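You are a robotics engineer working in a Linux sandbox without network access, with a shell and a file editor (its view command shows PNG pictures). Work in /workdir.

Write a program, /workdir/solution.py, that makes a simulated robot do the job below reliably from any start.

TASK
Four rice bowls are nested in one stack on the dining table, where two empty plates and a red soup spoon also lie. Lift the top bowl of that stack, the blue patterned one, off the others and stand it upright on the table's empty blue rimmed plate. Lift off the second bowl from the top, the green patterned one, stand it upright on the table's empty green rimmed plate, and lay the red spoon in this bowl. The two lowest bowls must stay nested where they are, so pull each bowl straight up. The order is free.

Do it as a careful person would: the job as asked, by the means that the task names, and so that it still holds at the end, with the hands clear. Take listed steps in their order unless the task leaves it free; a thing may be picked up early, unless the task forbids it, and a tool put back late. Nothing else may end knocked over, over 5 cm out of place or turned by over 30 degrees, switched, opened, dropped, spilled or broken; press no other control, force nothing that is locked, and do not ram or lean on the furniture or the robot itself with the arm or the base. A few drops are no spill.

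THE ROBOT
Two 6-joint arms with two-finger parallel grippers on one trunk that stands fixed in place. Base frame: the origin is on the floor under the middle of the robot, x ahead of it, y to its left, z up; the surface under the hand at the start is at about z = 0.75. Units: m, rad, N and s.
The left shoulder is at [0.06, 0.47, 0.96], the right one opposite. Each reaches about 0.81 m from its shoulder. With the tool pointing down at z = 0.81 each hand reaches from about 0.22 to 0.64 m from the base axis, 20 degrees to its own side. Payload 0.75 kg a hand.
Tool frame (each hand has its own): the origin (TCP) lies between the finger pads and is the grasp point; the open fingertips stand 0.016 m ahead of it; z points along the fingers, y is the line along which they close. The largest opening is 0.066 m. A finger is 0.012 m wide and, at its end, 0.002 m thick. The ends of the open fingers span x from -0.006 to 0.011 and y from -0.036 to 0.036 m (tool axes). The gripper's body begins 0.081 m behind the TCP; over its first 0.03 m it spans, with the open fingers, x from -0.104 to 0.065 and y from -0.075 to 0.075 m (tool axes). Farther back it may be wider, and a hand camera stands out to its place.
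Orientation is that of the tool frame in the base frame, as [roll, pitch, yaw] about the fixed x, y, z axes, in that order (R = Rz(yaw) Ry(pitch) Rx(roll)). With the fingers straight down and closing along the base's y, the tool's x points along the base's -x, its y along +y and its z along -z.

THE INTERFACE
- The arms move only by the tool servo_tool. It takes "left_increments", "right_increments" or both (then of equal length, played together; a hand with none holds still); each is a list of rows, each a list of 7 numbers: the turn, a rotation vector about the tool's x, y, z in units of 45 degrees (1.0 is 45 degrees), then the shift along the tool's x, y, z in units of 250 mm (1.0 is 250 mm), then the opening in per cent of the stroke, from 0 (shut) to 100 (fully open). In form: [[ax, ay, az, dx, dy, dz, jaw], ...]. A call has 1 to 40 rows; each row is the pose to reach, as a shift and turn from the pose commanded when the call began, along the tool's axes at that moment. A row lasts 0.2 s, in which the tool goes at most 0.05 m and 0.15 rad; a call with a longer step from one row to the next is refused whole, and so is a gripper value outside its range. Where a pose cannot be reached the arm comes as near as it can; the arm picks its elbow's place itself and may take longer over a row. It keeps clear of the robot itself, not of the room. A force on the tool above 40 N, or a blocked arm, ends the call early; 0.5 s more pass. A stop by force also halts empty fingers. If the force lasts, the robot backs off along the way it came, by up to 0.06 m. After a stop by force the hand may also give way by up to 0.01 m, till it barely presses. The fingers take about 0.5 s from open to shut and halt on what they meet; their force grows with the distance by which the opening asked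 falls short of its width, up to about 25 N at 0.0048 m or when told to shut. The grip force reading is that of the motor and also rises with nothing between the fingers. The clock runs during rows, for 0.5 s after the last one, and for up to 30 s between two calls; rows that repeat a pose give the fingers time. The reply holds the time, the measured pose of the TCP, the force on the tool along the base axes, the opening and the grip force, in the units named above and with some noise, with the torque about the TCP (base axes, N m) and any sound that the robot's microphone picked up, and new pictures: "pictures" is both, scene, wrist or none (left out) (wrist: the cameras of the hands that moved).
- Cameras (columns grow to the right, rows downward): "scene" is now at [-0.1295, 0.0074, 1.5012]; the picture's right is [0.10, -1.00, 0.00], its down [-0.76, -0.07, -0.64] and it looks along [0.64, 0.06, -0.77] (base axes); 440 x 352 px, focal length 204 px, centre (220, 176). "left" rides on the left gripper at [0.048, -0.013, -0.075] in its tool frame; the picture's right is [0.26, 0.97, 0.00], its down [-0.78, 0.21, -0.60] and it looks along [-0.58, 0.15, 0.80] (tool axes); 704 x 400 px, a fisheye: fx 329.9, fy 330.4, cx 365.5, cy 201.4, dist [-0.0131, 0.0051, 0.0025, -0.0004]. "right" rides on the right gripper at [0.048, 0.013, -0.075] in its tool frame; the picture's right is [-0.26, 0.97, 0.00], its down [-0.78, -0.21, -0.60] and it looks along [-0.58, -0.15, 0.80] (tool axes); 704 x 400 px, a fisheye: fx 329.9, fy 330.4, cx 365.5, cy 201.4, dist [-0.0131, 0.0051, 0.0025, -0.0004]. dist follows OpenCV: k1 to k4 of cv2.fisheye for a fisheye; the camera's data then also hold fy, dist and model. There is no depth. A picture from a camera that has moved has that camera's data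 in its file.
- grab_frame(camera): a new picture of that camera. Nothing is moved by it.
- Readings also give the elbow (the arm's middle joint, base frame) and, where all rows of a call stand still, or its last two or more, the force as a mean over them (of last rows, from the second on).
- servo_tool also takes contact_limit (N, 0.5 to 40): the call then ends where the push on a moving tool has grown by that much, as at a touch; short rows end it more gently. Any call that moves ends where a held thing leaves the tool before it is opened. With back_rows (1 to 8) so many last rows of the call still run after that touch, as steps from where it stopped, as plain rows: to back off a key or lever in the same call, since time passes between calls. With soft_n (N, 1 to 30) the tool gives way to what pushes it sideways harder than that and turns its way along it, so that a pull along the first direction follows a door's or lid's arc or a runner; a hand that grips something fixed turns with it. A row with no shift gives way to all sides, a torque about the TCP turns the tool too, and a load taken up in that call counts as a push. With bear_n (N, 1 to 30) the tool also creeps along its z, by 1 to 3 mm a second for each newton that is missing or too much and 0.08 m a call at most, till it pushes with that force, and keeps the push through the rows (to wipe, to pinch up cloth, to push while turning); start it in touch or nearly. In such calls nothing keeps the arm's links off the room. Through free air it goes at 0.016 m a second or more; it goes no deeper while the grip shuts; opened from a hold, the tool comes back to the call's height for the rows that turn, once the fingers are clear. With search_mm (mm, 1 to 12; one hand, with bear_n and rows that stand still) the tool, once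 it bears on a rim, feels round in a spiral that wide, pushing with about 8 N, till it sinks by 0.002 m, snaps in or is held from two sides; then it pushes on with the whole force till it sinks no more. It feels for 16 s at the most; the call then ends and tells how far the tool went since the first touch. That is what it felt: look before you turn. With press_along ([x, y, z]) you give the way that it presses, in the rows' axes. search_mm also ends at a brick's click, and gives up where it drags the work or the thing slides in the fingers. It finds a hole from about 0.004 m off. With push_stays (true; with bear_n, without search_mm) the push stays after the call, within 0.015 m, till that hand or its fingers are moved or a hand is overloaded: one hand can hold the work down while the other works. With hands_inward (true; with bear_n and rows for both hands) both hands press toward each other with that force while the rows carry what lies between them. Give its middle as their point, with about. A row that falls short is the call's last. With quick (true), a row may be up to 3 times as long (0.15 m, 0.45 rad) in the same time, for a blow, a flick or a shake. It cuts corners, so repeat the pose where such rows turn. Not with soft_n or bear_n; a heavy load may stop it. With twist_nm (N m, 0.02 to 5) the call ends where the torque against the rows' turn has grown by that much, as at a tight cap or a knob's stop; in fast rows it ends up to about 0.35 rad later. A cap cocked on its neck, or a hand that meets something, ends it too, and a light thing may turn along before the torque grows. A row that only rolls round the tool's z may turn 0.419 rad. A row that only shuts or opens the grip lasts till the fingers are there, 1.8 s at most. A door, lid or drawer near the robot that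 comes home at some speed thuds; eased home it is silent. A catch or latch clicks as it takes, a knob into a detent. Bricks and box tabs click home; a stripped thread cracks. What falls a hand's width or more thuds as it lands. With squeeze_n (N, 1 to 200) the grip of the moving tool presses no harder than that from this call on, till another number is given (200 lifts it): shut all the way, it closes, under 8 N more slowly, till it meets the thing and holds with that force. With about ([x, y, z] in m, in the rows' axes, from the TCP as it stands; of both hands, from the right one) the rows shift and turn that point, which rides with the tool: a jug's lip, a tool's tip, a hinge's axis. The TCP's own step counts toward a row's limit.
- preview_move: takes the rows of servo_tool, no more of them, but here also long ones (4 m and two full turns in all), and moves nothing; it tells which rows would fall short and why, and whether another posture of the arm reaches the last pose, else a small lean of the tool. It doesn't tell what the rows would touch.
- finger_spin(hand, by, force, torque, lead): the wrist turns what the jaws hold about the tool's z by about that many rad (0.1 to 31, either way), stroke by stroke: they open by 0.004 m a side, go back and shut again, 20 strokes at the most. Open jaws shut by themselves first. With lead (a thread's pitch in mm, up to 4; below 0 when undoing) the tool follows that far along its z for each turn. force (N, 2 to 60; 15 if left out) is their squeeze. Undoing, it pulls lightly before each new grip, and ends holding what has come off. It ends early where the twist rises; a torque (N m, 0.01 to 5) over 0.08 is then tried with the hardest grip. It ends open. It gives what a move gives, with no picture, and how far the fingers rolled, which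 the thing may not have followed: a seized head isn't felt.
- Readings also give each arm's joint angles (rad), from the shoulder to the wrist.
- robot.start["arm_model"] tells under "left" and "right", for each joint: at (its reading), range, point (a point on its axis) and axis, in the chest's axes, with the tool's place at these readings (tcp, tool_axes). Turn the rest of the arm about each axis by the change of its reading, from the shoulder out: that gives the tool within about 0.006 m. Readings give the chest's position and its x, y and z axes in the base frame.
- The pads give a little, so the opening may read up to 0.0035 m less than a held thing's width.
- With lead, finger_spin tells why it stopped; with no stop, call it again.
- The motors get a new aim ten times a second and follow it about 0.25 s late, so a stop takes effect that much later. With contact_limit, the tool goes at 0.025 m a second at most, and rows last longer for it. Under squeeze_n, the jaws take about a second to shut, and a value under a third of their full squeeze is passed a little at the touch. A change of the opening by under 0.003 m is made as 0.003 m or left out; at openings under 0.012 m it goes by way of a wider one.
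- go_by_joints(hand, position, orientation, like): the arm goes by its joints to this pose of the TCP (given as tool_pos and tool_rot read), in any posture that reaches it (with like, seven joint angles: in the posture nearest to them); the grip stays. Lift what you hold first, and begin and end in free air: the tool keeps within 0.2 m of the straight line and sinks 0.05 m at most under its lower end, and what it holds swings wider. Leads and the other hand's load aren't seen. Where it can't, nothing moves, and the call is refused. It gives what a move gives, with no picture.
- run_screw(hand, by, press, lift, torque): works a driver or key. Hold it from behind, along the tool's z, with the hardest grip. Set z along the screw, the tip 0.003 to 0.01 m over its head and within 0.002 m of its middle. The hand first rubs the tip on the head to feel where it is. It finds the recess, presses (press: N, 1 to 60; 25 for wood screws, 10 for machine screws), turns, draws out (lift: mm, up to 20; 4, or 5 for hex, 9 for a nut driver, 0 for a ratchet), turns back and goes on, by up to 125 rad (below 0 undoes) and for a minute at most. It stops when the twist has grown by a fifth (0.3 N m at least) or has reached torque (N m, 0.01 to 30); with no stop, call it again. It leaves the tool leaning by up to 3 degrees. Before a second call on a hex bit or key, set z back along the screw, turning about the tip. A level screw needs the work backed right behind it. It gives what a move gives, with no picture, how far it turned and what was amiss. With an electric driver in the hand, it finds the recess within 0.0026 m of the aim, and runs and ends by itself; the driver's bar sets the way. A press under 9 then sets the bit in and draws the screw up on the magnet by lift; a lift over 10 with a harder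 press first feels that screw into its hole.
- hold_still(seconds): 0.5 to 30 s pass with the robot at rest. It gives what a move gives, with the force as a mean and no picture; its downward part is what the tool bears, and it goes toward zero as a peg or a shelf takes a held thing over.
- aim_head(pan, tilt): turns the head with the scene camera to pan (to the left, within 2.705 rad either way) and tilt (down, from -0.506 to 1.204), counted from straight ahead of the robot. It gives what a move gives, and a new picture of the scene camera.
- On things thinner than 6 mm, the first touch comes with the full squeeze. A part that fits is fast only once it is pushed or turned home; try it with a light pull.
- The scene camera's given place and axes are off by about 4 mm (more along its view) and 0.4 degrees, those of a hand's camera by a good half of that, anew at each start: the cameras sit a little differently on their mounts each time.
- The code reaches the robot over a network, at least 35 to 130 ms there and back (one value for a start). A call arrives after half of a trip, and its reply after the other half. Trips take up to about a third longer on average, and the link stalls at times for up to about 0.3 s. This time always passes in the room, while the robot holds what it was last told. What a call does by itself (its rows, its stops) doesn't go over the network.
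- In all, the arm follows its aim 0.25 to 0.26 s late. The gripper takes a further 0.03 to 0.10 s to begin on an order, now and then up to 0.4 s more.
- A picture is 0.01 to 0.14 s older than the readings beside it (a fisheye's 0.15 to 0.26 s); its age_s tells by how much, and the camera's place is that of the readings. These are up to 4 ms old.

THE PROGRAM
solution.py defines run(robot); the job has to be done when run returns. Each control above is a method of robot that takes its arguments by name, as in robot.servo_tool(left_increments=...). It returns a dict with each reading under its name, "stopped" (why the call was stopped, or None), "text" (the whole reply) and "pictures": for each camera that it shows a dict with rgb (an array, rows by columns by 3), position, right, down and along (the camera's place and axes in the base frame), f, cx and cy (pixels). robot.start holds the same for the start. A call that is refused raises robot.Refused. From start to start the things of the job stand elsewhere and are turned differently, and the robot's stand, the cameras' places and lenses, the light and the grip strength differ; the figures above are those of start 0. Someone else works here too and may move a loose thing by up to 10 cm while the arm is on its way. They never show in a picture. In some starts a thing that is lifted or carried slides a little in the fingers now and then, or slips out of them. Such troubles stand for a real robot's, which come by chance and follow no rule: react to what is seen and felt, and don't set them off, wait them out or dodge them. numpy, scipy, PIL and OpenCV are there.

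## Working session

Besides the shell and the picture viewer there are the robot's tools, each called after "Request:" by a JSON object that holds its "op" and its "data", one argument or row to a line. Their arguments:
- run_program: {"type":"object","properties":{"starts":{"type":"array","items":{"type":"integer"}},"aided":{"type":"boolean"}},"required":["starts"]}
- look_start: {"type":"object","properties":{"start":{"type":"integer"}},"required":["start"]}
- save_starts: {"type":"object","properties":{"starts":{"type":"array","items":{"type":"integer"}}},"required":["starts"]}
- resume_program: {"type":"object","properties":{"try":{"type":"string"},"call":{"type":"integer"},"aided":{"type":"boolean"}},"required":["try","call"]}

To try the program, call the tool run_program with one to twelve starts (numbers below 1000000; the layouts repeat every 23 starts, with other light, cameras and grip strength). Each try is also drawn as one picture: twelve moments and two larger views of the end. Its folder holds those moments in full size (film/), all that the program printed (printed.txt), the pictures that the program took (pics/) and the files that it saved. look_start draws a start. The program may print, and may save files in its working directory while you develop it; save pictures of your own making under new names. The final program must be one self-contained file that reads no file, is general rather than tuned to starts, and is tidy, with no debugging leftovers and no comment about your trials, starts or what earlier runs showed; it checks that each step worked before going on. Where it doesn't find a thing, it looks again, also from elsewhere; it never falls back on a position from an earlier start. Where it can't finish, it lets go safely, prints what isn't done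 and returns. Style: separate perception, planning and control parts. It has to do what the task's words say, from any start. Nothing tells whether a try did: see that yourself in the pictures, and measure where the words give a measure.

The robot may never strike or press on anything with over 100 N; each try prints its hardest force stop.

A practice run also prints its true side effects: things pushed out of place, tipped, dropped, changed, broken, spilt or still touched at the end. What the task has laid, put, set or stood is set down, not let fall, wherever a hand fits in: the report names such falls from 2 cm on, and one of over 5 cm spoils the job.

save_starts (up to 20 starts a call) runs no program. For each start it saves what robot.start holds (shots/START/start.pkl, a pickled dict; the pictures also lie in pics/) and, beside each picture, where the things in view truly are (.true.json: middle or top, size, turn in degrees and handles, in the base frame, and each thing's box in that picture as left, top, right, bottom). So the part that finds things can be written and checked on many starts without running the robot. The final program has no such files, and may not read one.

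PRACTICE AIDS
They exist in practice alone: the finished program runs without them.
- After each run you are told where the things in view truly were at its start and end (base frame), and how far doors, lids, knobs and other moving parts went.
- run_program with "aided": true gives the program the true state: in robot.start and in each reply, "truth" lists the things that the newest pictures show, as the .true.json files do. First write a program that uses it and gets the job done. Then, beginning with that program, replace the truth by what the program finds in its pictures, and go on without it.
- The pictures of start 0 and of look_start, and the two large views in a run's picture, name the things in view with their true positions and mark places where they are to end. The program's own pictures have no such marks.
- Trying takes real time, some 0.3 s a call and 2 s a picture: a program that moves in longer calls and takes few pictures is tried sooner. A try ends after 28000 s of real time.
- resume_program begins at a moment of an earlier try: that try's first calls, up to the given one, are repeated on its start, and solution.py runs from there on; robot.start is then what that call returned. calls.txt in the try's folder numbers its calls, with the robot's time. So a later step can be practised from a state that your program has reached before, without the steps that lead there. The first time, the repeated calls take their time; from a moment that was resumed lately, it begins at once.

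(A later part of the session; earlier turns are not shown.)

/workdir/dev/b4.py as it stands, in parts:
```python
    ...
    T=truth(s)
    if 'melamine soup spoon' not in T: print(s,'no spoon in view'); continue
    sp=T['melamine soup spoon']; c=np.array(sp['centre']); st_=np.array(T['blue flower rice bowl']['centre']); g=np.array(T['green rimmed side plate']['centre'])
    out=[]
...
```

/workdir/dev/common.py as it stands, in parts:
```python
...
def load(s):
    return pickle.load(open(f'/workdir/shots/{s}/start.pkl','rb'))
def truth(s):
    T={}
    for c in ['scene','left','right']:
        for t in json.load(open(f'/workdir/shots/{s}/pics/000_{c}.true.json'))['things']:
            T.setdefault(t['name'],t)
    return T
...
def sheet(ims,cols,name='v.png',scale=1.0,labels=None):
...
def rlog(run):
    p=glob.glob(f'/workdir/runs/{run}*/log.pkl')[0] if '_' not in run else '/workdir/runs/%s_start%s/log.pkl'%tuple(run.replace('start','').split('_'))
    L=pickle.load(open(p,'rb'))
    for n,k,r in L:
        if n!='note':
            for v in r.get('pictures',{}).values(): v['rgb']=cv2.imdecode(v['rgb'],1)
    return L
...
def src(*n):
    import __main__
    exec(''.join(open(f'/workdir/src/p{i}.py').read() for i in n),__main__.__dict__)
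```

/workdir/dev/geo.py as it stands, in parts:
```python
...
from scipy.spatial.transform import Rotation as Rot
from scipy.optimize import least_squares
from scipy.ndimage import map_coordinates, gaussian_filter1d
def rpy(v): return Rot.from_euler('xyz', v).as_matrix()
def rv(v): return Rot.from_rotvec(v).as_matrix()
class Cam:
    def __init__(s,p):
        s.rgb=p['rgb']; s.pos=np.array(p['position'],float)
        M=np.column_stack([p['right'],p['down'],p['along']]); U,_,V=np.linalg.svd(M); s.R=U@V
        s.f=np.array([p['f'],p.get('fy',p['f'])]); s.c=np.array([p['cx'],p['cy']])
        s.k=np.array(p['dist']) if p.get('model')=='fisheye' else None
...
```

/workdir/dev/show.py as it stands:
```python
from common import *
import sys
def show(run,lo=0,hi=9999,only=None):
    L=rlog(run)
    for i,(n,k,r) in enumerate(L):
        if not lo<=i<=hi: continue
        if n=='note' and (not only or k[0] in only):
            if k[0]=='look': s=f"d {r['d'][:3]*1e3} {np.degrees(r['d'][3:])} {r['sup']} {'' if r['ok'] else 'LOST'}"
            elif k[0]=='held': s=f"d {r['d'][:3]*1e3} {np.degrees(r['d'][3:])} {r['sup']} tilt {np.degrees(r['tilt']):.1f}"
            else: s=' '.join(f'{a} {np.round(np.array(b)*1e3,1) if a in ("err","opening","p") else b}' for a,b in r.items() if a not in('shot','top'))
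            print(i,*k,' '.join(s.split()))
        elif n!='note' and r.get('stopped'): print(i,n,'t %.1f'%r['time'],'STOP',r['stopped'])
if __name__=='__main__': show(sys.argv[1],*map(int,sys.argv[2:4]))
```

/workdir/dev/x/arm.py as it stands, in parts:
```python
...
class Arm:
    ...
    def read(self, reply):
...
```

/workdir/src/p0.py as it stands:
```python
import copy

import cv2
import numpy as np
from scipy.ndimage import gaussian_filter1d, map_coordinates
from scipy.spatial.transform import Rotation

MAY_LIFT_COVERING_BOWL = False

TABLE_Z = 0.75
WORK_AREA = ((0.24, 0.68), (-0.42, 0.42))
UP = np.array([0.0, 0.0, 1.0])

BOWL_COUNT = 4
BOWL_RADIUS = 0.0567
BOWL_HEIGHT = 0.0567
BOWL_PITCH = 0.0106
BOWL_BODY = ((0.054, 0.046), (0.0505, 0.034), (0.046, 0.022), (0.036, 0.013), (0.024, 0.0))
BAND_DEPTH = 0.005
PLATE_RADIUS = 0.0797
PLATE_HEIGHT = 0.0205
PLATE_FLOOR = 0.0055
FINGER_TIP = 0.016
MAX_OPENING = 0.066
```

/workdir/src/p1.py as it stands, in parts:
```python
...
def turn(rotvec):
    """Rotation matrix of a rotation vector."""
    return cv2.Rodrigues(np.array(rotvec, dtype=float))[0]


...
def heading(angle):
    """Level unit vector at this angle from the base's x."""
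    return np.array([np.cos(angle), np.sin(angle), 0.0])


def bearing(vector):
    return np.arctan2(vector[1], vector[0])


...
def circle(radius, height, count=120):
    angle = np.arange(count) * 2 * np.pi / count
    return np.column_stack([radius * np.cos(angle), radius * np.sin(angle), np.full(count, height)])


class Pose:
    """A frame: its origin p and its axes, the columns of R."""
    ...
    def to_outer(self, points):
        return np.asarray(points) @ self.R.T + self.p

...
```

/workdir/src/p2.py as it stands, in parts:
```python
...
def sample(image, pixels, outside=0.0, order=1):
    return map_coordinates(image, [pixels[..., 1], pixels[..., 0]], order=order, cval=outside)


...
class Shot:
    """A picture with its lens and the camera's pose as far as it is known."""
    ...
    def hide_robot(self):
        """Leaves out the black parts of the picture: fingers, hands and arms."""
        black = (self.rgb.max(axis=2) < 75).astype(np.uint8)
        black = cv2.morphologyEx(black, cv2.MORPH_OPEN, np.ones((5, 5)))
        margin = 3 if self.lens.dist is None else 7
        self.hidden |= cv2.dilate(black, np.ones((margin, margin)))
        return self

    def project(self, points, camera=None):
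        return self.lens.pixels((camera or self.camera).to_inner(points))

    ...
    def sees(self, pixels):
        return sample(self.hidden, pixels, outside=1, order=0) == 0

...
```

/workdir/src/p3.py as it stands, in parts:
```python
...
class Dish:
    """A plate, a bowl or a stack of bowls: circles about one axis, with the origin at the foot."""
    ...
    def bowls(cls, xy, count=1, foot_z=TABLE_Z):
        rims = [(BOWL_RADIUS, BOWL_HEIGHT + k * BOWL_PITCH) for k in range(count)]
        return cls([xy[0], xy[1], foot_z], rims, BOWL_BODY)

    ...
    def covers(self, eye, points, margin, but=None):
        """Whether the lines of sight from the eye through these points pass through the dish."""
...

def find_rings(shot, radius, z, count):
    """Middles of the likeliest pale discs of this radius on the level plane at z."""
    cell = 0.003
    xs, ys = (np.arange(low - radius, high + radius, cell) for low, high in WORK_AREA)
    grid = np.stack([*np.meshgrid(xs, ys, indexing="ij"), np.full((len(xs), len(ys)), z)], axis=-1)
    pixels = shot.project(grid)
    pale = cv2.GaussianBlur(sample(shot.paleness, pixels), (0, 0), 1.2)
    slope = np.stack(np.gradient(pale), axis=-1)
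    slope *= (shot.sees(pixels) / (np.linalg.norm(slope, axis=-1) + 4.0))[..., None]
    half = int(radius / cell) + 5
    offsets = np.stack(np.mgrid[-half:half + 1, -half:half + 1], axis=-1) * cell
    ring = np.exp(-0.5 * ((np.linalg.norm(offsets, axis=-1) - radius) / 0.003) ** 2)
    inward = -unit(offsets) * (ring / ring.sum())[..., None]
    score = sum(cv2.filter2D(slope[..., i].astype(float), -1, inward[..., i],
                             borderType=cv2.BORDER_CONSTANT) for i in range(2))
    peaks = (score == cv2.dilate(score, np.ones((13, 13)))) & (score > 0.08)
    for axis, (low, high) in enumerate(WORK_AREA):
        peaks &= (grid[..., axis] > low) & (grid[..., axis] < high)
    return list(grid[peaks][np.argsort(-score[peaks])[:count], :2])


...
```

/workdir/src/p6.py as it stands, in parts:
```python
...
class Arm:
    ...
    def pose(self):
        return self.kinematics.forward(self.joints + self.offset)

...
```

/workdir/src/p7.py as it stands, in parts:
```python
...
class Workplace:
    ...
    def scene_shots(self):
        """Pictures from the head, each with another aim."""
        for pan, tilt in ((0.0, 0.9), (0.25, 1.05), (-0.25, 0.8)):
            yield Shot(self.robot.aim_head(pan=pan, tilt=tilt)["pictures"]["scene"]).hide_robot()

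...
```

```bash
cd /workdir/dev; for r in 021_8 021_13; do python3 -c "
import show; show.show('$r',only=('state','shut'))"; done
```

```text
30 shut err [-0.6 1. -0.3] opening 2.7
32 state soft shut p [-6.1 39.4 50.7] err [1. 0.6 0.5] tilt [2, 2, 1, 1] yaw [89.0, 89.0, 89.0, 89.0] xy [0.42, 0.009] opening 2.7
36 state down p [-6.9 37.8 50. ] err [0.7 4.1 3.2] tilt [0, 0, 0, 0] yaw [89.0, 89.0, 89.0, 89.0] xy [0.421, 0.01] opening 3.4
39 state shut2 p [-6.5 37.9 50.4] err [0.5 4.7 3.1] tilt [0, 0, 0, 0] yaw [89.0, 89.0, 89.0, 89.0] xy [0.421, 0.011] opening 2.7
43 state up p [-6.4 38.4 51.6] err [ 1.3 20.4 -52.9] tilt [1, 0, 0, 0] yaw [89.0, 89.0, 89.0, 89.0] xy [0.421, 0.011] opening 2.7
65 shut err [-0.5 2.2 0.1] opening 2.7
67 state open shut p [-7.5 38.3 52.1] err [1.3 1.9 0.4] tilt [1, 1, 1, 1] yaw [89.0, 89.0, 89.0, 89.0] xy [0.421, 0.01] opening 2.7
71 state down p [-6.3 36.2 49.7] err [0.6 4.7 3.1] tilt [0, 0, 0, 0] yaw [89.0, 89.0, 89.0, 89.0] xy [0.421, 0.011] opening 8.0
74 state shut2 p [-7.1 37.3 50.5] err [0.4 5.7 3.4] tilt [0, 0, 0, 0] yaw [89.0, 89.0, 89.0, 89.0] xy [0.423, 0.013] opening 2.7
78 state up p [-6.7 37.8 51.6] err [ 1. 21.9 -52.1] tilt [1, 0, 0, 0] yaw [89.0, 89.0, 89.0, 89.0] xy [0.422, 0.012] opening 2.7
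102 shut err [ 1.8 -0.6 -0.9] opening 2.7
104 state soft shut p [ -3.3 -43.5 51.6] err [-1.4 -0.9 1.2] tilt [1, 1, 1, 1] yaw [89.0, 89.0, 89.0, 89.0] xy [0.422, 0.013] opening 2.7
108 state down p [ -2.3 -42.8 51. ] err [-2.6 -3.1 3.7] tilt [0, 0, 0, 0] yaw [88.0, 88.0, 88.0, 88.0] xy [0.423, 0.012] opening 3.4
111 state shut2 p [ -1.9 -42. 51.5] err [-2.6 -4.7 3.5] tilt [0, 0, 0, 0] yaw [88.0, 88.0, 88.0, 88.0] xy [0.423, 0.011] opening 2.7
115 state up p [ -2.3 -41.7 52.3] err [ -3.4 -20.8 -51.3] tilt [2, 0, 0, 0] yaw [88.0, 88.0, 88.0, 88.0] xy [0.423, 0.012] opening 2.7
137 shut err [-0.8 -0.8 -0.8] opening 2.7
139 state open shut p [ -5.5 -44.7 51.9] err [ 1. -0.2 0.9] tilt [2, 2, 1, 1] yaw [88.0, 88.0, 88.0, 88.0] xy [0.422, 0.013] opening 2.7
143 state down p [ -4.9 -44.4 47.7] err [-0.1 -1.5 6.4] tilt [0, 0, 0, 0] yaw [88.0, 88.0, 88.0, 88.0] xy [0.423, 0.012] opening 7.6
146 state shut2 p [ -4.2 -44. 47.9] err [-0.4 -2.7 6.5] tilt [0, 0, 0, 0] yaw [88.0, 88.0, 88.0, 88.0] xy [0.423, 0.011] opening 5.7
150 state up p [ -4. -43.4 48.7] err [ -0.7 -18.6 -49.1] tilt [2, 2, 0, 0] yaw [88.0, 88.0, 88.0, 88.0] xy [0.422, 0.013] opening 6.1
90 shut err [ 1.7 1.7 -0.6] opening 2.9
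92 state soft shut p [ 4. 41.2 52.3] err [-0.9 1.9 1.2] tilt [0, 0, 0, 0] yaw [90.0, 90.0, 90.0, 90.0] xy [0.47, 0.06] opening 2.9
96 state down p [ 5.2 40.5 51.2] err [-2.6 5.5 3.7] tilt [1, 0, 0, 0] yaw [91.0, 91.0, 91.0, 91.0] xy [0.472, 0.062] opening 3.2
99 state shut2 p [ 5.2 40.2 51.1] err [-2.6 5.8 3.8] tilt [0, 0, 0, 0] yaw [91.0, 91.0, 91.0, 91.0] xy [0.472, 0.063] opening 2.9
103 state up p [ 4.5 39.5 51.4] err [ -2.8 20.2 -50.5] tilt [2, 0, 0, 0] yaw [90.0, 91.0, 91.0, 91.0] xy [0.471, 0.062] opening 2.5
155 shut err [ 1.1 -0.5 -1.6] opening 2.9
157 state open shut p [ 5.3 41.6 51.2] err [-1.2 -0.5 1.5] tilt [1, 1, 0, 0] yaw [91.0, 91.0, 91.0, 91.0] xy [0.47, 0.06] opening 2.9
161 state down p [ 5.5 39.7 50.6] err [-1.8 2.2 2.8] tilt [0, 0, 0, 0] yaw [91.0, 91.0, 91.0, 91.0] xy [0.471, 0.061] opening 7.9
164 state shut2 p [ 5.7 41.1 50.9] err [-2.1 2.8 3.3] tilt [0, 0, 0, 0] yaw [91.0, 91.0, 91.0, 91.0] xy [0.471, 0.062] opening 2.5
168 state up p [ 4.8 40.3 51.5] err [ -2. 18.1 -47.9] tilt [2, 0, 0, 0] yaw [91.0, 91.0, 91.0, 91.0] xy [0.471, 0.062] opening 2.5
207 shut err [-0.1 -0.8 -1.1] opening 2.9
209 state soft shut p [ 1.2 -37.8 49.7] err [ 0.4 -0.3 1.3] tilt [2, 2, 1, 1] yaw [90.0, 90.0, 90.0, 90.0] xy [0.471, 0.063] opening 2.9
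213 state down p [ 1.3 -36.2 49.4] err [-0.5 -3. 2.9] tilt [0, 0, 0, 0] yaw [89.0, 89.0, 89.0, 89.0] xy [0.472, 0.062] opening 3.6
216 state shut2 p [ 1. -36.6 50.4] err [-1.2 -4.7 3. ] tilt [1, 0, 0, 0] yaw [89.0, 89.0, 89.0, 89.0] xy [0.473, 0.06] opening 2.5
220 state up p [ 0.5 -35.9 51.3] err [ -1.8 -22. -51.7] tilt [2, 0, 0, 0] yaw [89.0, 89.0, 89.0, 89.0] xy [0.472, 0.061] opening 2.5
242 shut err [-1.1 -1.7 -0.5] opening 2.9
244 state open shut p [ -0.3 -36.9 51.3] err [ 1.6 -1. 0.8] tilt [1, 1, 1, 1] yaw [89.0, 89.0, 89.0, 89.0] xy [0.472, 0.061] opening 2.9
248 state down p [ 1.1 -37.3 48.6] err [-0.2 -1.8 3.8] tilt [0, 0, 0, 0] yaw [89.0, 89.0, 89.0, 89.0] xy [0.472, 0.061] opening 7.9
251 state shut2 p [ 0.9 -36.2 49.3] err [-0.5 -3.8 3.8] tilt [0, 0, 0, 0] yaw [89.0, 89.0, 89.0, 89.0] xy [0.473, 0.06] opening 2.9
255 state up p [ 0.6 -36.2 50.9] err [ -0.9 -20.1 -50.5] tilt [2, 0, 0, 0] yaw [89.0, 89.0, 89.0, 89.0] xy [0.472, 0.06] opening 2.5
```

```bash
cd /workdir/dev; cat > b6.py <<'E'
from common import *
from scipy.optimize import minimize
src(0,1,2,3)
L=rlog('020_10'); shots=[]
for i,(n,k,r) in enumerate(L):
    if n=='note' and k[0]=='snap' and k[1] not in 'ab':
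        shots.append(Shot(list(L[i-1][2]['pictures'].values())[0],Pose(*r['shot'])))
def polys(q):
    x,y,yaw,hu,ha,hb,hh,ba,bb,w0,w1,hw,ue=q
    P=Pose([x,y,.75],turn([0,0,yaw])); c=circle(1,0,24)
    head=np.vstack([c*[ha,hb,0]+[hu,0,hh],c*[ba,bb,0]+[hu,0,0]])
    h=np.array([[u,s*hw,w+t] for u,w in((hu+ha-.002,w0),(ue,w1)) for s in(-1,1) for t in(0,-.003)])
    return P.to_outer(head),P.to_outer(h)
masks=[]
for s in shots:
    c=s.rgb.astype(float); masks.append(np.clip(((c[...,0]-c[...,1])/(c[...,0]+c[...,1]+1)-.3)/.15,0,1)*(c[...,0]>125))
def draw(s,q,off):
    m=np.zeros(s.rgb.shape[:2],np.uint8)
    for p in polys(q):
        cv2.fillConvexPoly(m,cv2.convexHull(((s.project(p)+off)*16).round().astype(np.int32)),255,cv2.LINE_AA,4)
    return m/255
q0=np.array([.539,.241,np.radians(93),-.034,.0185,.014,.012,.011,.008,.012,.025,.005,.0525])
sc=np.array([.002,.002,.03,1e-5,.001,.001,.001,.001,.001,.001,.001,.001,.001])
def cost(z):
    q=q0+z[:13]*sc; return sum(np.sum((draw(s,q,z[13+2*i:15+2*i]*2)-masks[i])**2) for i,s in enumerate(shots))+2*np.sum(z[13:]**2)
r=minimize(cost,np.zeros(21),method='Powell',options=dict(maxfev=3000,xtol=.05)); q=q0+r.x[:13]*sc
print(dict(zip('x y yaw hu ha hb hh ba bb w0 w1 hw ue'.split(),np.round(q*1e3,1).tolist())),r.x[13:]*2)
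ims=[]
for i,s in enumerate(shots):
    im=s.rgb.copy(); m=draw(s,q,r.x[13+2*i:15+2*i]*2)>.5; cs,_=cv2.findContours(m.astype(np.uint8),0,1); cv2.drawContours(im,cs,-1,(0,255,255),1); ims.append(im[:240,230:490])
sheet(ims,4,scale=1.3)
E
OMP_NUM_THREADS=1 python3 b6.py
```

```text
{'x': 535.1, 'y': 237.8, 'yaw': 1633.9, 'hu': -23.5, 'ha': 21.0, 'hb': 14.8, 'hh': 9.8, 'ba': -0.1, 'bb': -0.0, 'w0': 10.8, 'w1': 23.8, 'hw': 5.2, 'ue': 49.6} [ -6.6  10.8  -2.1  -4.5 -11.6  -3.3 -11.3   3.3]
```

View /workdir/dev/v.png

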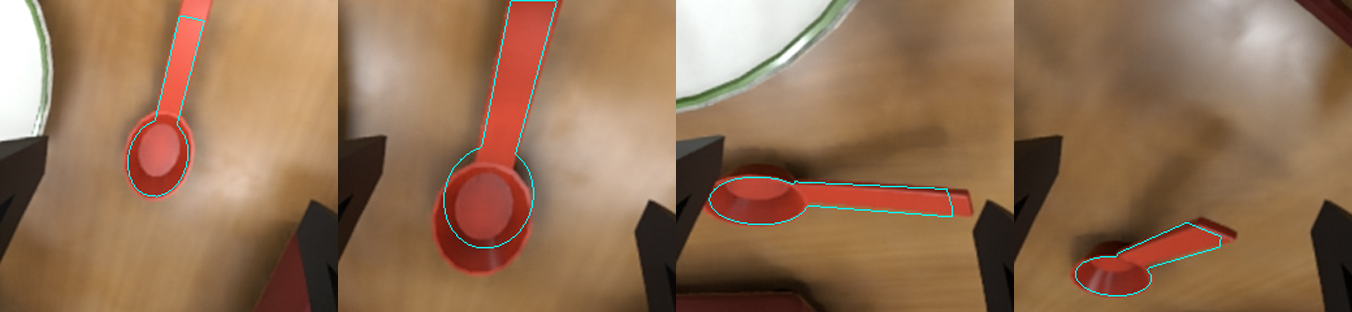

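```bash
cd /workdir/dev; python3 - <<'E'
s=open('b6.py').read()
s=s.replace("*(c[...,0]>125))","); n,lab=cv2.connectedComponents((masks[-1]>.3).astype(np.uint8)); p=s.project(np.array([.539,.241,.764])).round().astype(int); k=np.bincount(lab[max(p[1]-15,0):p[1]+15,p[0]-15:p[0]+15].ravel())[1:].argmax()+1; masks[-1]=cv2.GaussianBlur(masks[-1]*cv2.dilate((lab==k).astype(np.uint8),np.ones((3,3))),(0,0),1.5)[:260,200:500]")
s=s.replace("    return m/255","    return cv2.GaussianBlur(m[:260,200:500]/255,(0,0),1.5)").replace("s.project(p)+off","s.project(p+off)")
a=s.index('def cost'); b=s.index('print(dict')
s=s[:a]+'''from scipy.optimize import least_squares
def res(z):
    q=q0+z[:13]*sc; return np.concatenate([(draw(s,q,z[13+3*i:16+3*i]*.003)-masks[i]).ravel() for i,s in enumerate(shots)]+[z*1.5])
z=np.zeros(25)
for it in range(25):
    r0=res(z); J=np.column_stack([(res(z+e*.25)-res(z-e*.25))/.5 for e in np.eye(25)]); z=z-np.linalg.solve(J.T@J+np.eye(25)*.5,J.T@r0)
q=q0+z[:13]*sc
class r: x=z
'''+s[b:]
s=s.replace("r.x[13:]*2)","r.x[13:]*3)").replace("r.x[13+2*i:15+2*i]*2","r.x[13+3*i:16+3*i]*.003").replace("im=s.rgb.copy();","im=s.rgb[:260,200:500].copy();").replace("im[:240,230:490]","im")
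open('b6.py','w').write(s)
E
OMP_NUM_THREADS=1 python3 b6.py
```

```text
{'x': 536.3, 'y': 239.9, 'yaw': 1617.6, 'hu': -34.0, 'ha': 22.8, 'hb': 15.8, 'hh': 11.9, 'ba': 12.9, 'bb': 9.1, 'w0': 11.1, 'w1': 27.5, 'hw': 5.0, 'ue': 51.8} [-4.2  1.9  0.3 -3.4  4.5  3.5  1.  -3.2 -7.6 -3.7 -2.9 -2.6]
```

View /workdir/dev/v.png

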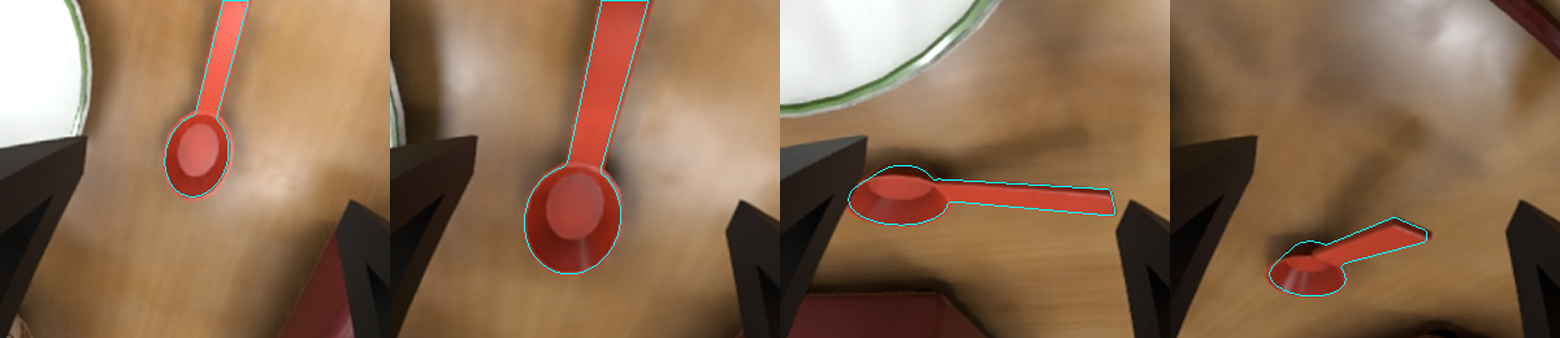

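```bash
cd /workdir; cat > src/p4.py <<'E'


# ======================================================================================
# Perception: the spoon
# ======================================================================================

class Spoon:
    """The red spoon. Its frame lies on the table under its middle, with x toward the handle's end."""

    HEAD = np.array([-0.032, 0.0, 0.011])  # the middle of the head's rim
    HEAD_SIZE = np.array([0.0212, 0.0148, 0.0])
    HANDLE = np.array([[-0.010, 0.0, 0.011], [0.052, 0.0, 0.025]])
    HANDLE_WIDTH = 0.0094

    def __init__(self):
        self.pose = None

    @classmethod
    def lying(cls, x, y, yaw):
        return Pose([x, y, TABLE_Z], turn(yaw * UP))

    @classmethod
    def probes(cls, margin):
        """Points this far inside and outside the edges of the head and of the handle."""
        ring, across = circle(1.0, 0.0, 28), np.array([0.0, 1.0, 0.0])
        along = np.linspace(*cls.HANDLE, 16)
        inset = max(cls.HANDLE_WIDTH / 2 - margin, 0.0) * across
        outset = (cls.HANDLE_WIDTH / 2 + margin) * across
        beyond = cls.HANDLE[1] + np.outer(np.linspace(-0.003, 0.003, 4), across) + [margin, 0.0, 0.0]
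        return (cls.HEAD + ring * (cls.HEAD_SIZE - margin),
                cls.HEAD + ring[3:-2] * (cls.HEAD_SIZE + margin),
                np.vstack([along[:-1] + inset, along[:-1] - inset]),
                np.vstack([along[2:] + outset, along[2:] - outset, beyond]))


def redness(shot):
    """From 0 for wood and china to 1 for bright red; dark red counts for little."""
    red, green, blue = np.moveaxis(shot.rgb.astype(np.float32), 2, 0)
    hue = np.clip(((red - 2 * green + blue) / (red + 20) - 0.12) / 0.25, 0, 1)
    wood = (red - blue > 50) & (hue == 0)
    level = np.median(red[wood]) if wood.any() else 180.0
    return hue * np.clip((red / level - 0.4) / 0.35, 0, 1)


def spoon_likeness(shot, red, pose, probes, screens):
    """How well head and handle stand out in red at this pose, from -1 to 1."""
    points = pose.to_outer(np.vstack(probes))
    pixels = shot.project(points)
    free = shot.sees(pixels)
    for screen in screens:
        free &= ~screen.covers(shot.camera.p, points, 0.001)
    cuts = np.cumsum([len(part) for part in probes])[:-1]
    means = [values[seen].sum() / max(seen.sum(), 0.4 * len(seen))
             for values, seen in zip(np.split(sample(red, pixels), cuts), np.split(free, cuts))]
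    head, handle = means[0] - means[1], means[2] - means[3]
    return 0.6 * min(head, handle) + 0.4 * max(head, handle)


def red_spots(shot, red, count):
    """Places on the table where something red is as large as the spoon's head."""
    cell = 0.003
    grid = table_grid(cell, 0.04, TABLE_Z + Spoon.HEAD[2])
    flat = sample(red, shot.project(grid))
    score = cv2.GaussianBlur(flat, (0, 0), 0.007 / cell) - cv2.GaussianBlur(flat, (0, 0), 0.02 / cell)
    peaks = (score == cv2.dilate(score, np.ones((9, 9)))) & (score > 0.1)
    return grid[peaks][np.argsort(-score[peaks])[:count]]


def find_spoon(shot, screens):
    """The pose of the spoon on the table, or None; the screens are dishes that may hide parts of it."""
    red = redness(shot)
    best, best_likeness = None, 0.45
    for spot in red_spots(shot, red, 6):
        pixel = np.linalg.norm(spot - shot.camera.p) / shot.lens.focal[0]
        margin = max(0.003, 1.2 * pixel)
        soft, probes = cv2.GaussianBlur(red, (0, 0), 0.4 * margin / pixel), Spoon.probes(margin)

        def pose_of(x):
            return Spoon.lying(*(spot[:2] + 0.01 * x[:2] - Spoon.HEAD[0] * heading(0.2 * x[2])[:2]), 0.2 * x[2])

        def unlikeness(x):
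            return -spoon_likeness(shot, soft, pose_of(x), probes, screens)

        x = min((np.array([0.0, 0.0, yaw]) for yaw in np.arange(0, 2 * np.pi / 0.2, 0.6)), key=unlikeness)
        if unlikeness(x) < -0.15:
            simplex = np.vstack([x, x + 0.4 * np.eye(3)])
            fit = minimize(unlikeness, x, method="Nelder-Mead",
                           options={"initial_simplex": simplex, "xatol": 0.03, "fatol": 0.003})
            if -fit.fun > best_likeness:
                best, best_likeness = pose_of(fit.x), -fit.fun
    find_spoon.last = best_likeness  #D
    return best


def red_area_in(shot, bowl):
    """How much red is seen through the bowl's mouth, in square metres of that mouth."""
    cell = 0.002
    offsets = np.mgrid[-0.05:0.05:cell, -0.05:0.05:cell].reshape(2, -1).T
    offsets = offsets[np.linalg.norm(offsets, axis=1) < 0.05]
    pixels = shot.project(bowl.top + np.pad(offsets, ((0, 0), (0, 1))))
    return float(np.sum(sample(redness(shot), pixels) > 0.3)) * cell ** 2
E
python3 - <<'E'
p='/workdir/src/p3.py'; s=open(p).read()
s=s.replace('''    xs, ys = (np.arange(low - radius, high + radius, cell) for low, high in WORK_AREA)
    grid = np.stack([*np.meshgrid(xs, ys, indexing="ij"), np.full((len(xs), len(ys)), z)], axis=-1)
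''','''    grid = table_grid(cell, radius, z)
''')
s=s.replace('''def find_rings(''','''def table_grid(cell, border, z):
    """Points at the height z over the work area and a border round it."""
    xs, ys = (np.arange(low - border, high + border, cell) for low, high in WORK_AREA)
    return np.stack([*np.meshgrid(xs, ys, indexing="ij"), np.full((len(xs), len(ys)), z)], axis=-1)


def find_rings(''')
open(p,'w').write(s)
p='/workdir/src/p0.py'; s=open(p).read()
s=s.replace("from scipy.spatial","from scipy.optimize import minimize\nfrom scipy.spatial")
open(p,'w').write(s)
E
cd dev; cat > b7.py <<'E'
from common import *
import time
src(0,1,2,3,4)
def rep(tag,shot,T,scr):
    sp=T['melamine soup spoon']; t=time.time(); P=find_spoon(shot,scr)
    if P is None: return '-'
    e=(P.p[:2]-sp['centre'][:2])*1e3; dy=(np.degrees(bearing(P.R[:,0]))-sp['yaw']+180)%360-180
    return '%s%.0f/%.0f(%.2f)'%('!!' if np.hypot(*e)>25 or abs(dy)>25 else '',np.hypot(*e),dy,find_spoon.last)
out=[]
for s in range(40):
    T=truth(s); st=load(s); scr=[Dish.bowls(T['blue flower rice bowl']['centre'],4)]
    out.append(f'{s}:'+rep(s,Shot(st['pictures']['scene']).hide_robot(),T,scr))
print(' '.join(out))
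for run in ('017_1','017_2','017_3','017_5','017_6','021_8','021_13','020_10','019_4'):
    L=rlog(run); T=truth(int(run.split('_')[1])); out=[]; t=time.time()
    for i,(n,k,r) in enumerate(L):
        if n=='aim_head': out.append('S'+rep(i,Shot(r['pictures']['scene']).hide_robot(),T,[Dish.bowls(T['blue flower rice bowl']['centre'],4)]))
        if n=='note' and k[0]=='look' and len(out)<22:
            j=i
            while L[j][0]=='note': j-=1
            shot=Shot(list(L[j][2]['pictures'].values())[0],Pose(*r['shot'])).hide_robot()
            scr=[]
            for p,R,rims in r['dishes']:
                if rims[0][0]<.06: d=Dish.bowls((0,0),len(rims)); d.pose=Pose(p,R); scr.append(d)
            out.append(k[1][0]+rep(i,shot,T,scr))
    print(run,' '.join(out),'%.2fs'%((time.time()-t)/len(out)))
E
OMP_NUM_THREADS=1 python3 b7.py
```

```text
0:8/1(0.61) 1:!!22/30(0.57) 2:3/4(0.60) 3:6/-0(0.63) 4:4/-3(0.56) 5:!!505/138(0.66) 6:10/0(0.66) 7:9/-3(0.63) 8:6/-2(0.66) 9:- 10:10/-0(0.71) 11:7/1(0.65) 12:20/16(0.51) 13:8/3(0.59) 14:14/-1(0.49) 15:10/-0(0.82) 16:2/2(0.62) 17:!!195/-32(0.72) 18:8/-4(0.61) 19:!!139/65(0.52) 20:1/0(0.62) 21:4/2(0.58) 22:!!29/-179(0.64) 23:4/1(0.61) 24:20/-12(0.60) 25:8/2(0.65) 26:3/1(0.68) 27:7/-1(0.49) 28:- 29:2/0(0.59) 30:5/-1(0.59) 31:13/2(0.73) 32:!!206/-144(0.46) 33:4/-0(0.70) 34:!!278/179(0.72) 35:17/-5(0.56) 36:11/1(0.56) 37:13/2(0.57) 38:10/-1(0.57) 39:12/4(0.72)
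017_1 S- l13/-4(0.54) r2/2(0.61) r15/17(0.61) r3/5(0.88) r!!270/102(0.48) r!!266/-92(0.46) r!!260/-92(0.53) r!!328/104(0.45) r!!26/27(0.71) r!!23/29(0.69) r!!34/27(0.51) r!!33/-171(0.63) r!!265/104(0.46) r!!261/-91(0.53) r!!257/-91(0.54) r5/5(0.73) r!!272/-91(0.45) r!!261/-91(0.53) r!!258/-91(0.54) r!!344/-91(0.46) r!!30/28(0.54) S14/-16(0.68) S13/-6(0.71) 0.14s
017_2 S2/3(0.61) l3/0(0.58) r4/-5(0.64) r- r3/-1(0.69) r!!205/-20(0.46) r!!290/169(0.45) r!!285/169(0.47) r!!377/169(0.47) r!!356/170(0.48) r!!368/170(0.47) r!!351/169(0.46) r- r- r10/-1(0.67) r9/1(0.79) r!!290/170(0.46) r!!283/169(0.48) r- r- r- r- 0.16s
017_3 S7/1(0.61) l5/1(0.67) r12/-0(0.59) r9/3(0.75) r7/1(0.67) r7/1(0.63) r4/4(0.70) r!!11/151(0.57) r!!417/-28(0.46) r!!405/-24(0.47) r!!400/-22(0.48) r- r5/2(0.65) r6/2(0.63) r5/4(0.63) r4/6(0.65) r!!415/-26(0.45) r!!407/-25(0.46) r!!404/-22(0.50) r- l5/-1(0.70) l4/-1(0.72) 0.16s
017_5 S!!503/-137(0.51) l9/-0(0.69) r13/-1(0.75) r- r5/16(0.46) r- r- r- S- S!!336/86(0.47) 0.13s
017_6 S10/1(0.65) l10/-0(0.67) r14/-0(0.65) r14/2(0.66) r12/1(0.68) r12/1(0.63) r10/1(0.58) r11/1(0.56) r- r- r!!448/-43(0.47) r- r17/3(0.64) r17/2(0.59) r17/4(0.56) r17/2(0.54) r- r- r- r- l14/0(0.66) l13/0(0.61) S11/0(0.65) S11/1(0.65) 0.16s
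021_8 S7/-2(0.63) l6/-1(0.67) r12/-1(0.74) r8/1(0.70) r11/14(0.49) r- r- r9/1(0.71) r11/16(0.48) r- r- l11/1(0.70) l11/1(0.67) l11/1(0.68) l11/-1(0.72) l10/1(0.70) l11/1(0.68) l11/1(0.67) l11/-0(0.74) 0.12s
021_13 S5/6(0.56) l5/0(0.59) r- r!!12/155(0.52) r!!16/150(0.52) r!!23/148(0.57) r- r!!9/156(0.50) r- r- r- r!!10/155(0.53) r- r- r- r!!8/155(0.51) r!!15/152(0.53) r- r- r- r- r!!21/172(0.48) 0.12s
020_10 S9/-1(0.69) l12/1(0.69) r8/2(0.63) l9/-0(0.73) l8/-1(0.76) l9/2(0.76) l8/-1(0.70) 0.12s
019_4 S3/-1(0.59) l4/1(0.66) r18/-1(0.59) r14/-3(0.67) r6/-4(0.57) r6/-5(0.58) r5/-6(0.59) r- r- r- r- r- r- r- r- r- S3/-2(0.58) S4/-2(0.59) S3/-3(0.59) r- r- S4/-2(0.57) S5/-3(0.59) S3/-3(0.59) S3/-3(0.58) S4/-3(0.61) S3/-3(0.60) S4/-3(0.59) S4/-3(0.58) S3/-2(0.59) 0.14s
```

```bash
cd /workdir/dev; cat > b8.py <<'E'
from common import *
src(0,1,2,3,4)
def pair(shot,P,crop):
    im=shot.rgb.copy(); r=np.repeat((redness(shot)*255).astype(np.uint8)[...,None],3,2)
    if P is not None:
        for q in shot.project(P.to_outer(np.vstack(Spoon.probes(.004)[1::2]))): cv2.circle(r,tuple(int(v) for v in np.round(q*8)),3,(0,255,255),-1,cv2.LINE_AA,3)
    return [cv2.resize(x[crop],(470,280)) for x in(im,r)]
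ims=[]
for s in (5,17,34):
    T=truth(s); shot=Shot(load(s)['pictures']['scene']).hide_robot(); ims+=pair(shot,find_spoon(shot,[Dish.bowls(T['blue flower rice bowl']['centre'],4)]),np.s_[95:235,105:340])
for run,nth in (('017_1',0),('017_1',6),('017_2',0),('017_2',6),('021_13',2)):
    L=rlog(run); i=[i for i,(n,k,r) in enumerate(L) if n=='note' and k[0]=='look'][nth]; j=i
    while L[j][0]=='note': j-=1
    shot=Shot(list(L[j][2]['pictures'].values())[0],Pose(*L[i][2]['shot'])).hide_robot(); ims+=pair(shot,find_spoon(shot,[]),np.s_[:,:])
sheet(ims,4,scale=.85)
E
OMP_NUM_THREADS=1 python3 b8.py
```

```text
(no output)
```

View /workdir/dev/v.png

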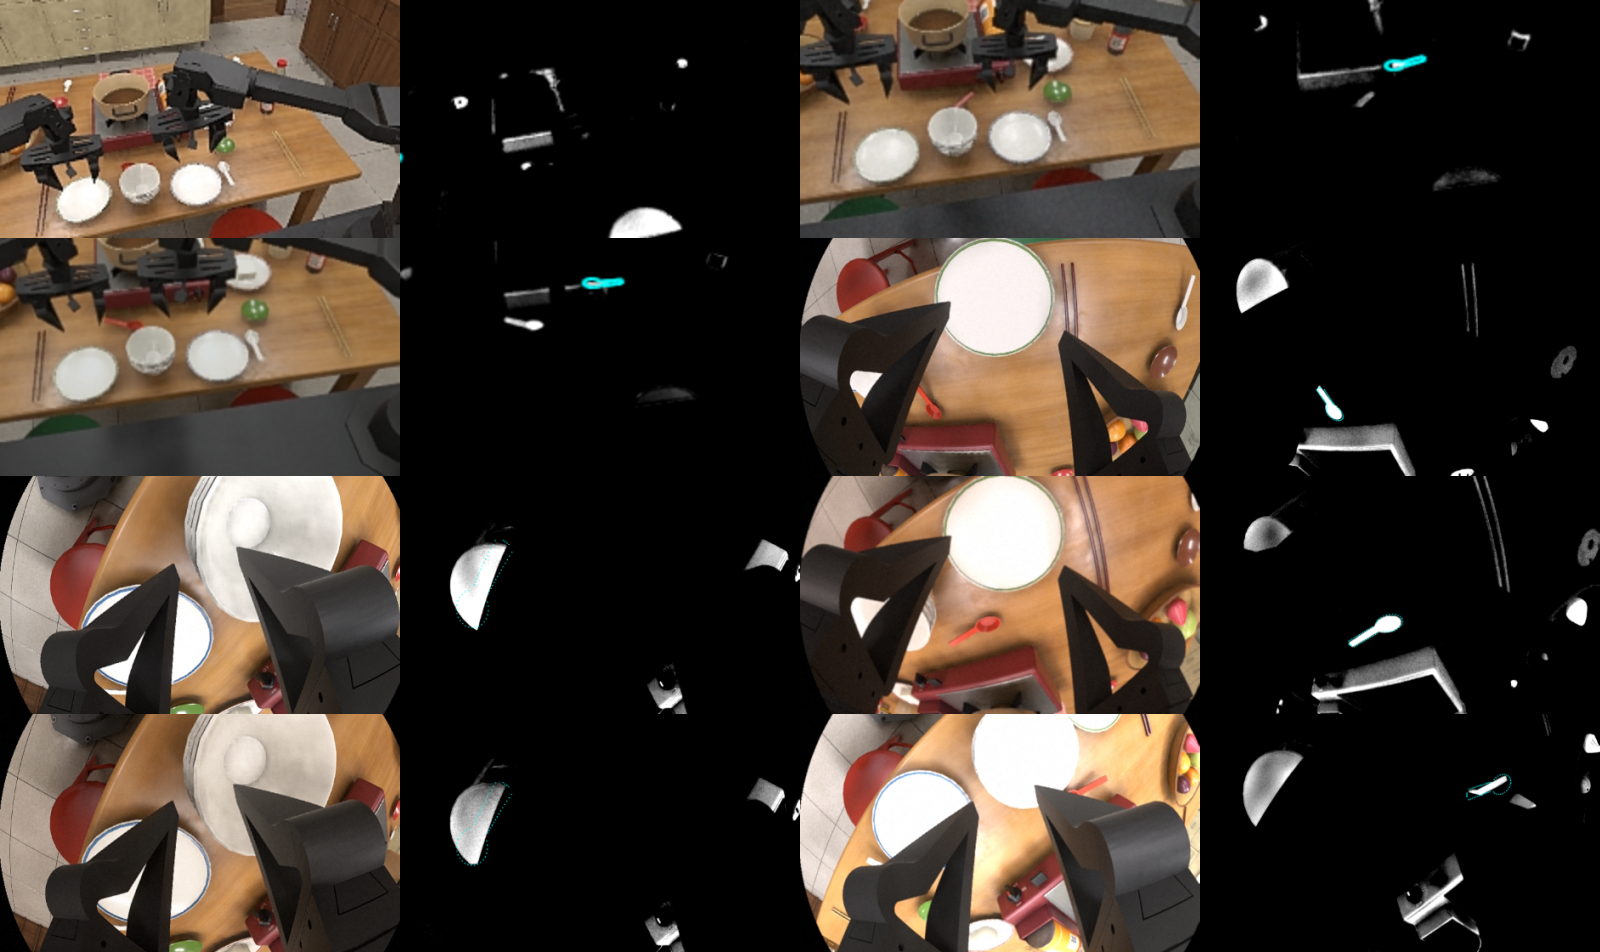

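```bash
cd /workdir; python3 - <<'E'
p='/workdir/src/p4.py'; s=open(p).read()
a=s.index('def spoon_likeness'); b=s.index('def red_spots')
s=s[:a]+'''def red_shares(shot, red, pose, probes, screens):
    """For each set of probes: the mean redness of those in view, and the share that is in view."""
    points = pose.to_outer(np.vstack(probes))
    pixels = shot.project(points)
    free = shot.sees(pixels)
    for screen in screens:
        free &= ~screen.covers(shot.camera.p, points, 0.001)
    firsts = np.cumsum([0] + [len(part) for part in probes])
    seen = np.add.reduceat(free.astype(float), firsts[:-1])
    return np.add.reduceat(sample(red, pixels) * free, firsts[:-1]) / (seen + 1), seen / np.diff(firsts)


'''+s[b:]
a=s.index('def find_spoon'); b=s.index('def red_area_in')
s=s[:a]+'''def fit_spoon(shot, red, spot, screens):
    """The spoon's pose with its head near this spot, and how well it fits, from 0 to 1."""
    pixel = np.linalg.norm(spot - shot.camera.p) / shot.lens.focal[0]
    margin = max(0.003, 1.2 * pixel)
    soft, probes = cv2.GaussianBlur(red, (0, 0), 0.4 * margin / pixel), Spoon.probes(margin)

    def pose_of(x):
        head, yaw = spot[:2] + 0.01 * x[:2], 0.2 * x[2]
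        return Spoon.lying(*(head - Spoon.HEAD[0] * heading(yaw)[:2]), yaw)

    def misfit(x):
        (head, round_head, handle, round_handle), _ = red_shares(shot, soft, pose_of(x), probes, screens)
        return round_head + round_handle - head - handle

    x = min((np.array([0.0, 0.0, yaw]) for yaw in np.arange(0, 2 * np.pi / 0.2, 0.6)), key=misfit)
    options = {"initial_simplex": np.vstack([x, x + 0.4 * np.eye(3)]), "xatol": 0.03, "fatol": 0.005}
    pose = pose_of(minimize(misfit, x, method="Nelder-Mead", options=options).x)
    shares, in_view = red_shares(shot, red, pose, Spoon.probes(margin + 0.004), screens)
    return pose, (shares[::2].min() - 2 * shares[1::2].max()) * (in_view.min() > 0.5)


def find_spoon(shot, screens):
    """The pose of the spoon on the table, or None; the screens are dishes that may hide parts of it."""
    red = redness(shot)
    fits = [fit_spoon(shot, red, spot, screens) for spot in red_spots(shot, red, 6)]
    pose, quality = max(fits, key=lambda fit: fit[1], default=(None, 0.0))
    find_spoon.last = quality  #D
    return pose if quality > 0.5 else None


'''+s[b:]
open(p,'w').write(s)
E
cd dev; sed -i "s/if P is None: return '-'/if P is None: return '-' if find_spoon.last<.3 else '-(%.2f)'%find_spoon.last/" b7.py; OMP_NUM_THREADS=1 python3 b7.py
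```

```text
0:8/1(0.61) 1:- 2:3/4(0.56) 3:7/0(0.77) 4:-(0.46) 5:- 6:11/0(0.69) 7:8/-4(0.69) 8:6/-2(0.73) 9:- 10:10/-0(0.83) 11:7/1(0.71) 12:- 13:8/3(0.62) 14:13/-3(0.53) 15:10/-1(0.86) 16:3/2(0.62) 17:- 18:9/-4(0.75) 19:- 20:1/0(0.68) 21:4/2(0.55) 22:- 23:4/0(0.67) 24:- 25:8/2(0.73) 26:4/1(0.82) 27:-(0.40) 28:- 29:2/0(0.54) 30:5/-1(0.58) 31:- 32:- 33:4/-0(0.77) 34:9/1(0.71) 35:- 36:-(0.49) 37:13/2(0.55) 38:-(0.41) 39:-
017_1 S- l13/-4(0.77) r2/2(0.95) r- r- r- r- r- r- r- r- r- r- r- r-(0.33) r-(0.33) r- r- r-(0.33) r- r- r- S- S- 0.15s
017_2 S2/2(0.62) l3/0(0.88) r- r- r- r- r- r- r- r-(0.32) r- r-(0.32) r- r- r10/-0(0.95) r- r- r- r- r- r- r- 0.17s
017_3 S7/3(0.73) l5/1(0.96) r12/-0(0.65) r- r7/1(0.97) r7/0(0.93) r- r-(0.34) r- r- r- r- r5/2(0.96) r6/2(0.95) r5/4(0.95) r- r- r- r- r- l- l- 0.17s
017_5 S- l9/-0(0.89) r13/-1(0.97) r- r- r- r- r- S- S- 0.13s
017_6 S11/1(0.70) l11/-1(0.97) r14/-1(0.95) r14/2(0.94) r12/1(0.96) r12/1(0.95) r10/1(0.94) r11/1(0.93) r- r- r- r- r17/4(0.96) r17/2(0.95) r17/4(0.92) r17/3(0.91) r- r- r- r- l14/0(0.97) l13/1(0.95) S11/0(0.70) S11/1(0.70) 0.16s
021_8 S7/-2(0.73) l6/-1(0.96) r14/-0(0.88) r- r- r- r- r- r- r- r- l11/1(0.96) l11/1(0.96) l- l- l10/1(0.97) l11/1(0.96) l- l- 0.14s
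021_13 S5/6(0.56) l5/1(0.96) r- r-(0.43) r-(0.47) r- r-(0.33) r23/-14(0.54) r- r- r-(0.32) r-(0.48) r- r- r-(0.31) r-(0.41) r-(0.49) r- r-(0.33) r-(0.47) r- r- 0.13s
020_10 S9/-0(0.82) l12/0(0.97) r9/3(0.93) l9/-0(0.94) l8/-1(0.91) l- l8/-1(0.96) 0.12s
019_4 S3/-1(0.58) l4/0(0.94) r18/-1(0.94) r14/-3(0.95) r7/-4(0.92) r6/-5(0.89) r5/-6(0.89) r- r- r- r- r- r- r- r- r- S3/-3(0.51) S4/-2(0.54) S3/-3(0.52) r- r- S3/-0(0.56) S5/-3(0.53) S3/-3(0.52) S3/-3(0.51) S4/-3(0.56) S3/-2(0.53) S4/-3(0.52) S4/-3(0.51) S3/-2(0.55) 0.14s
```

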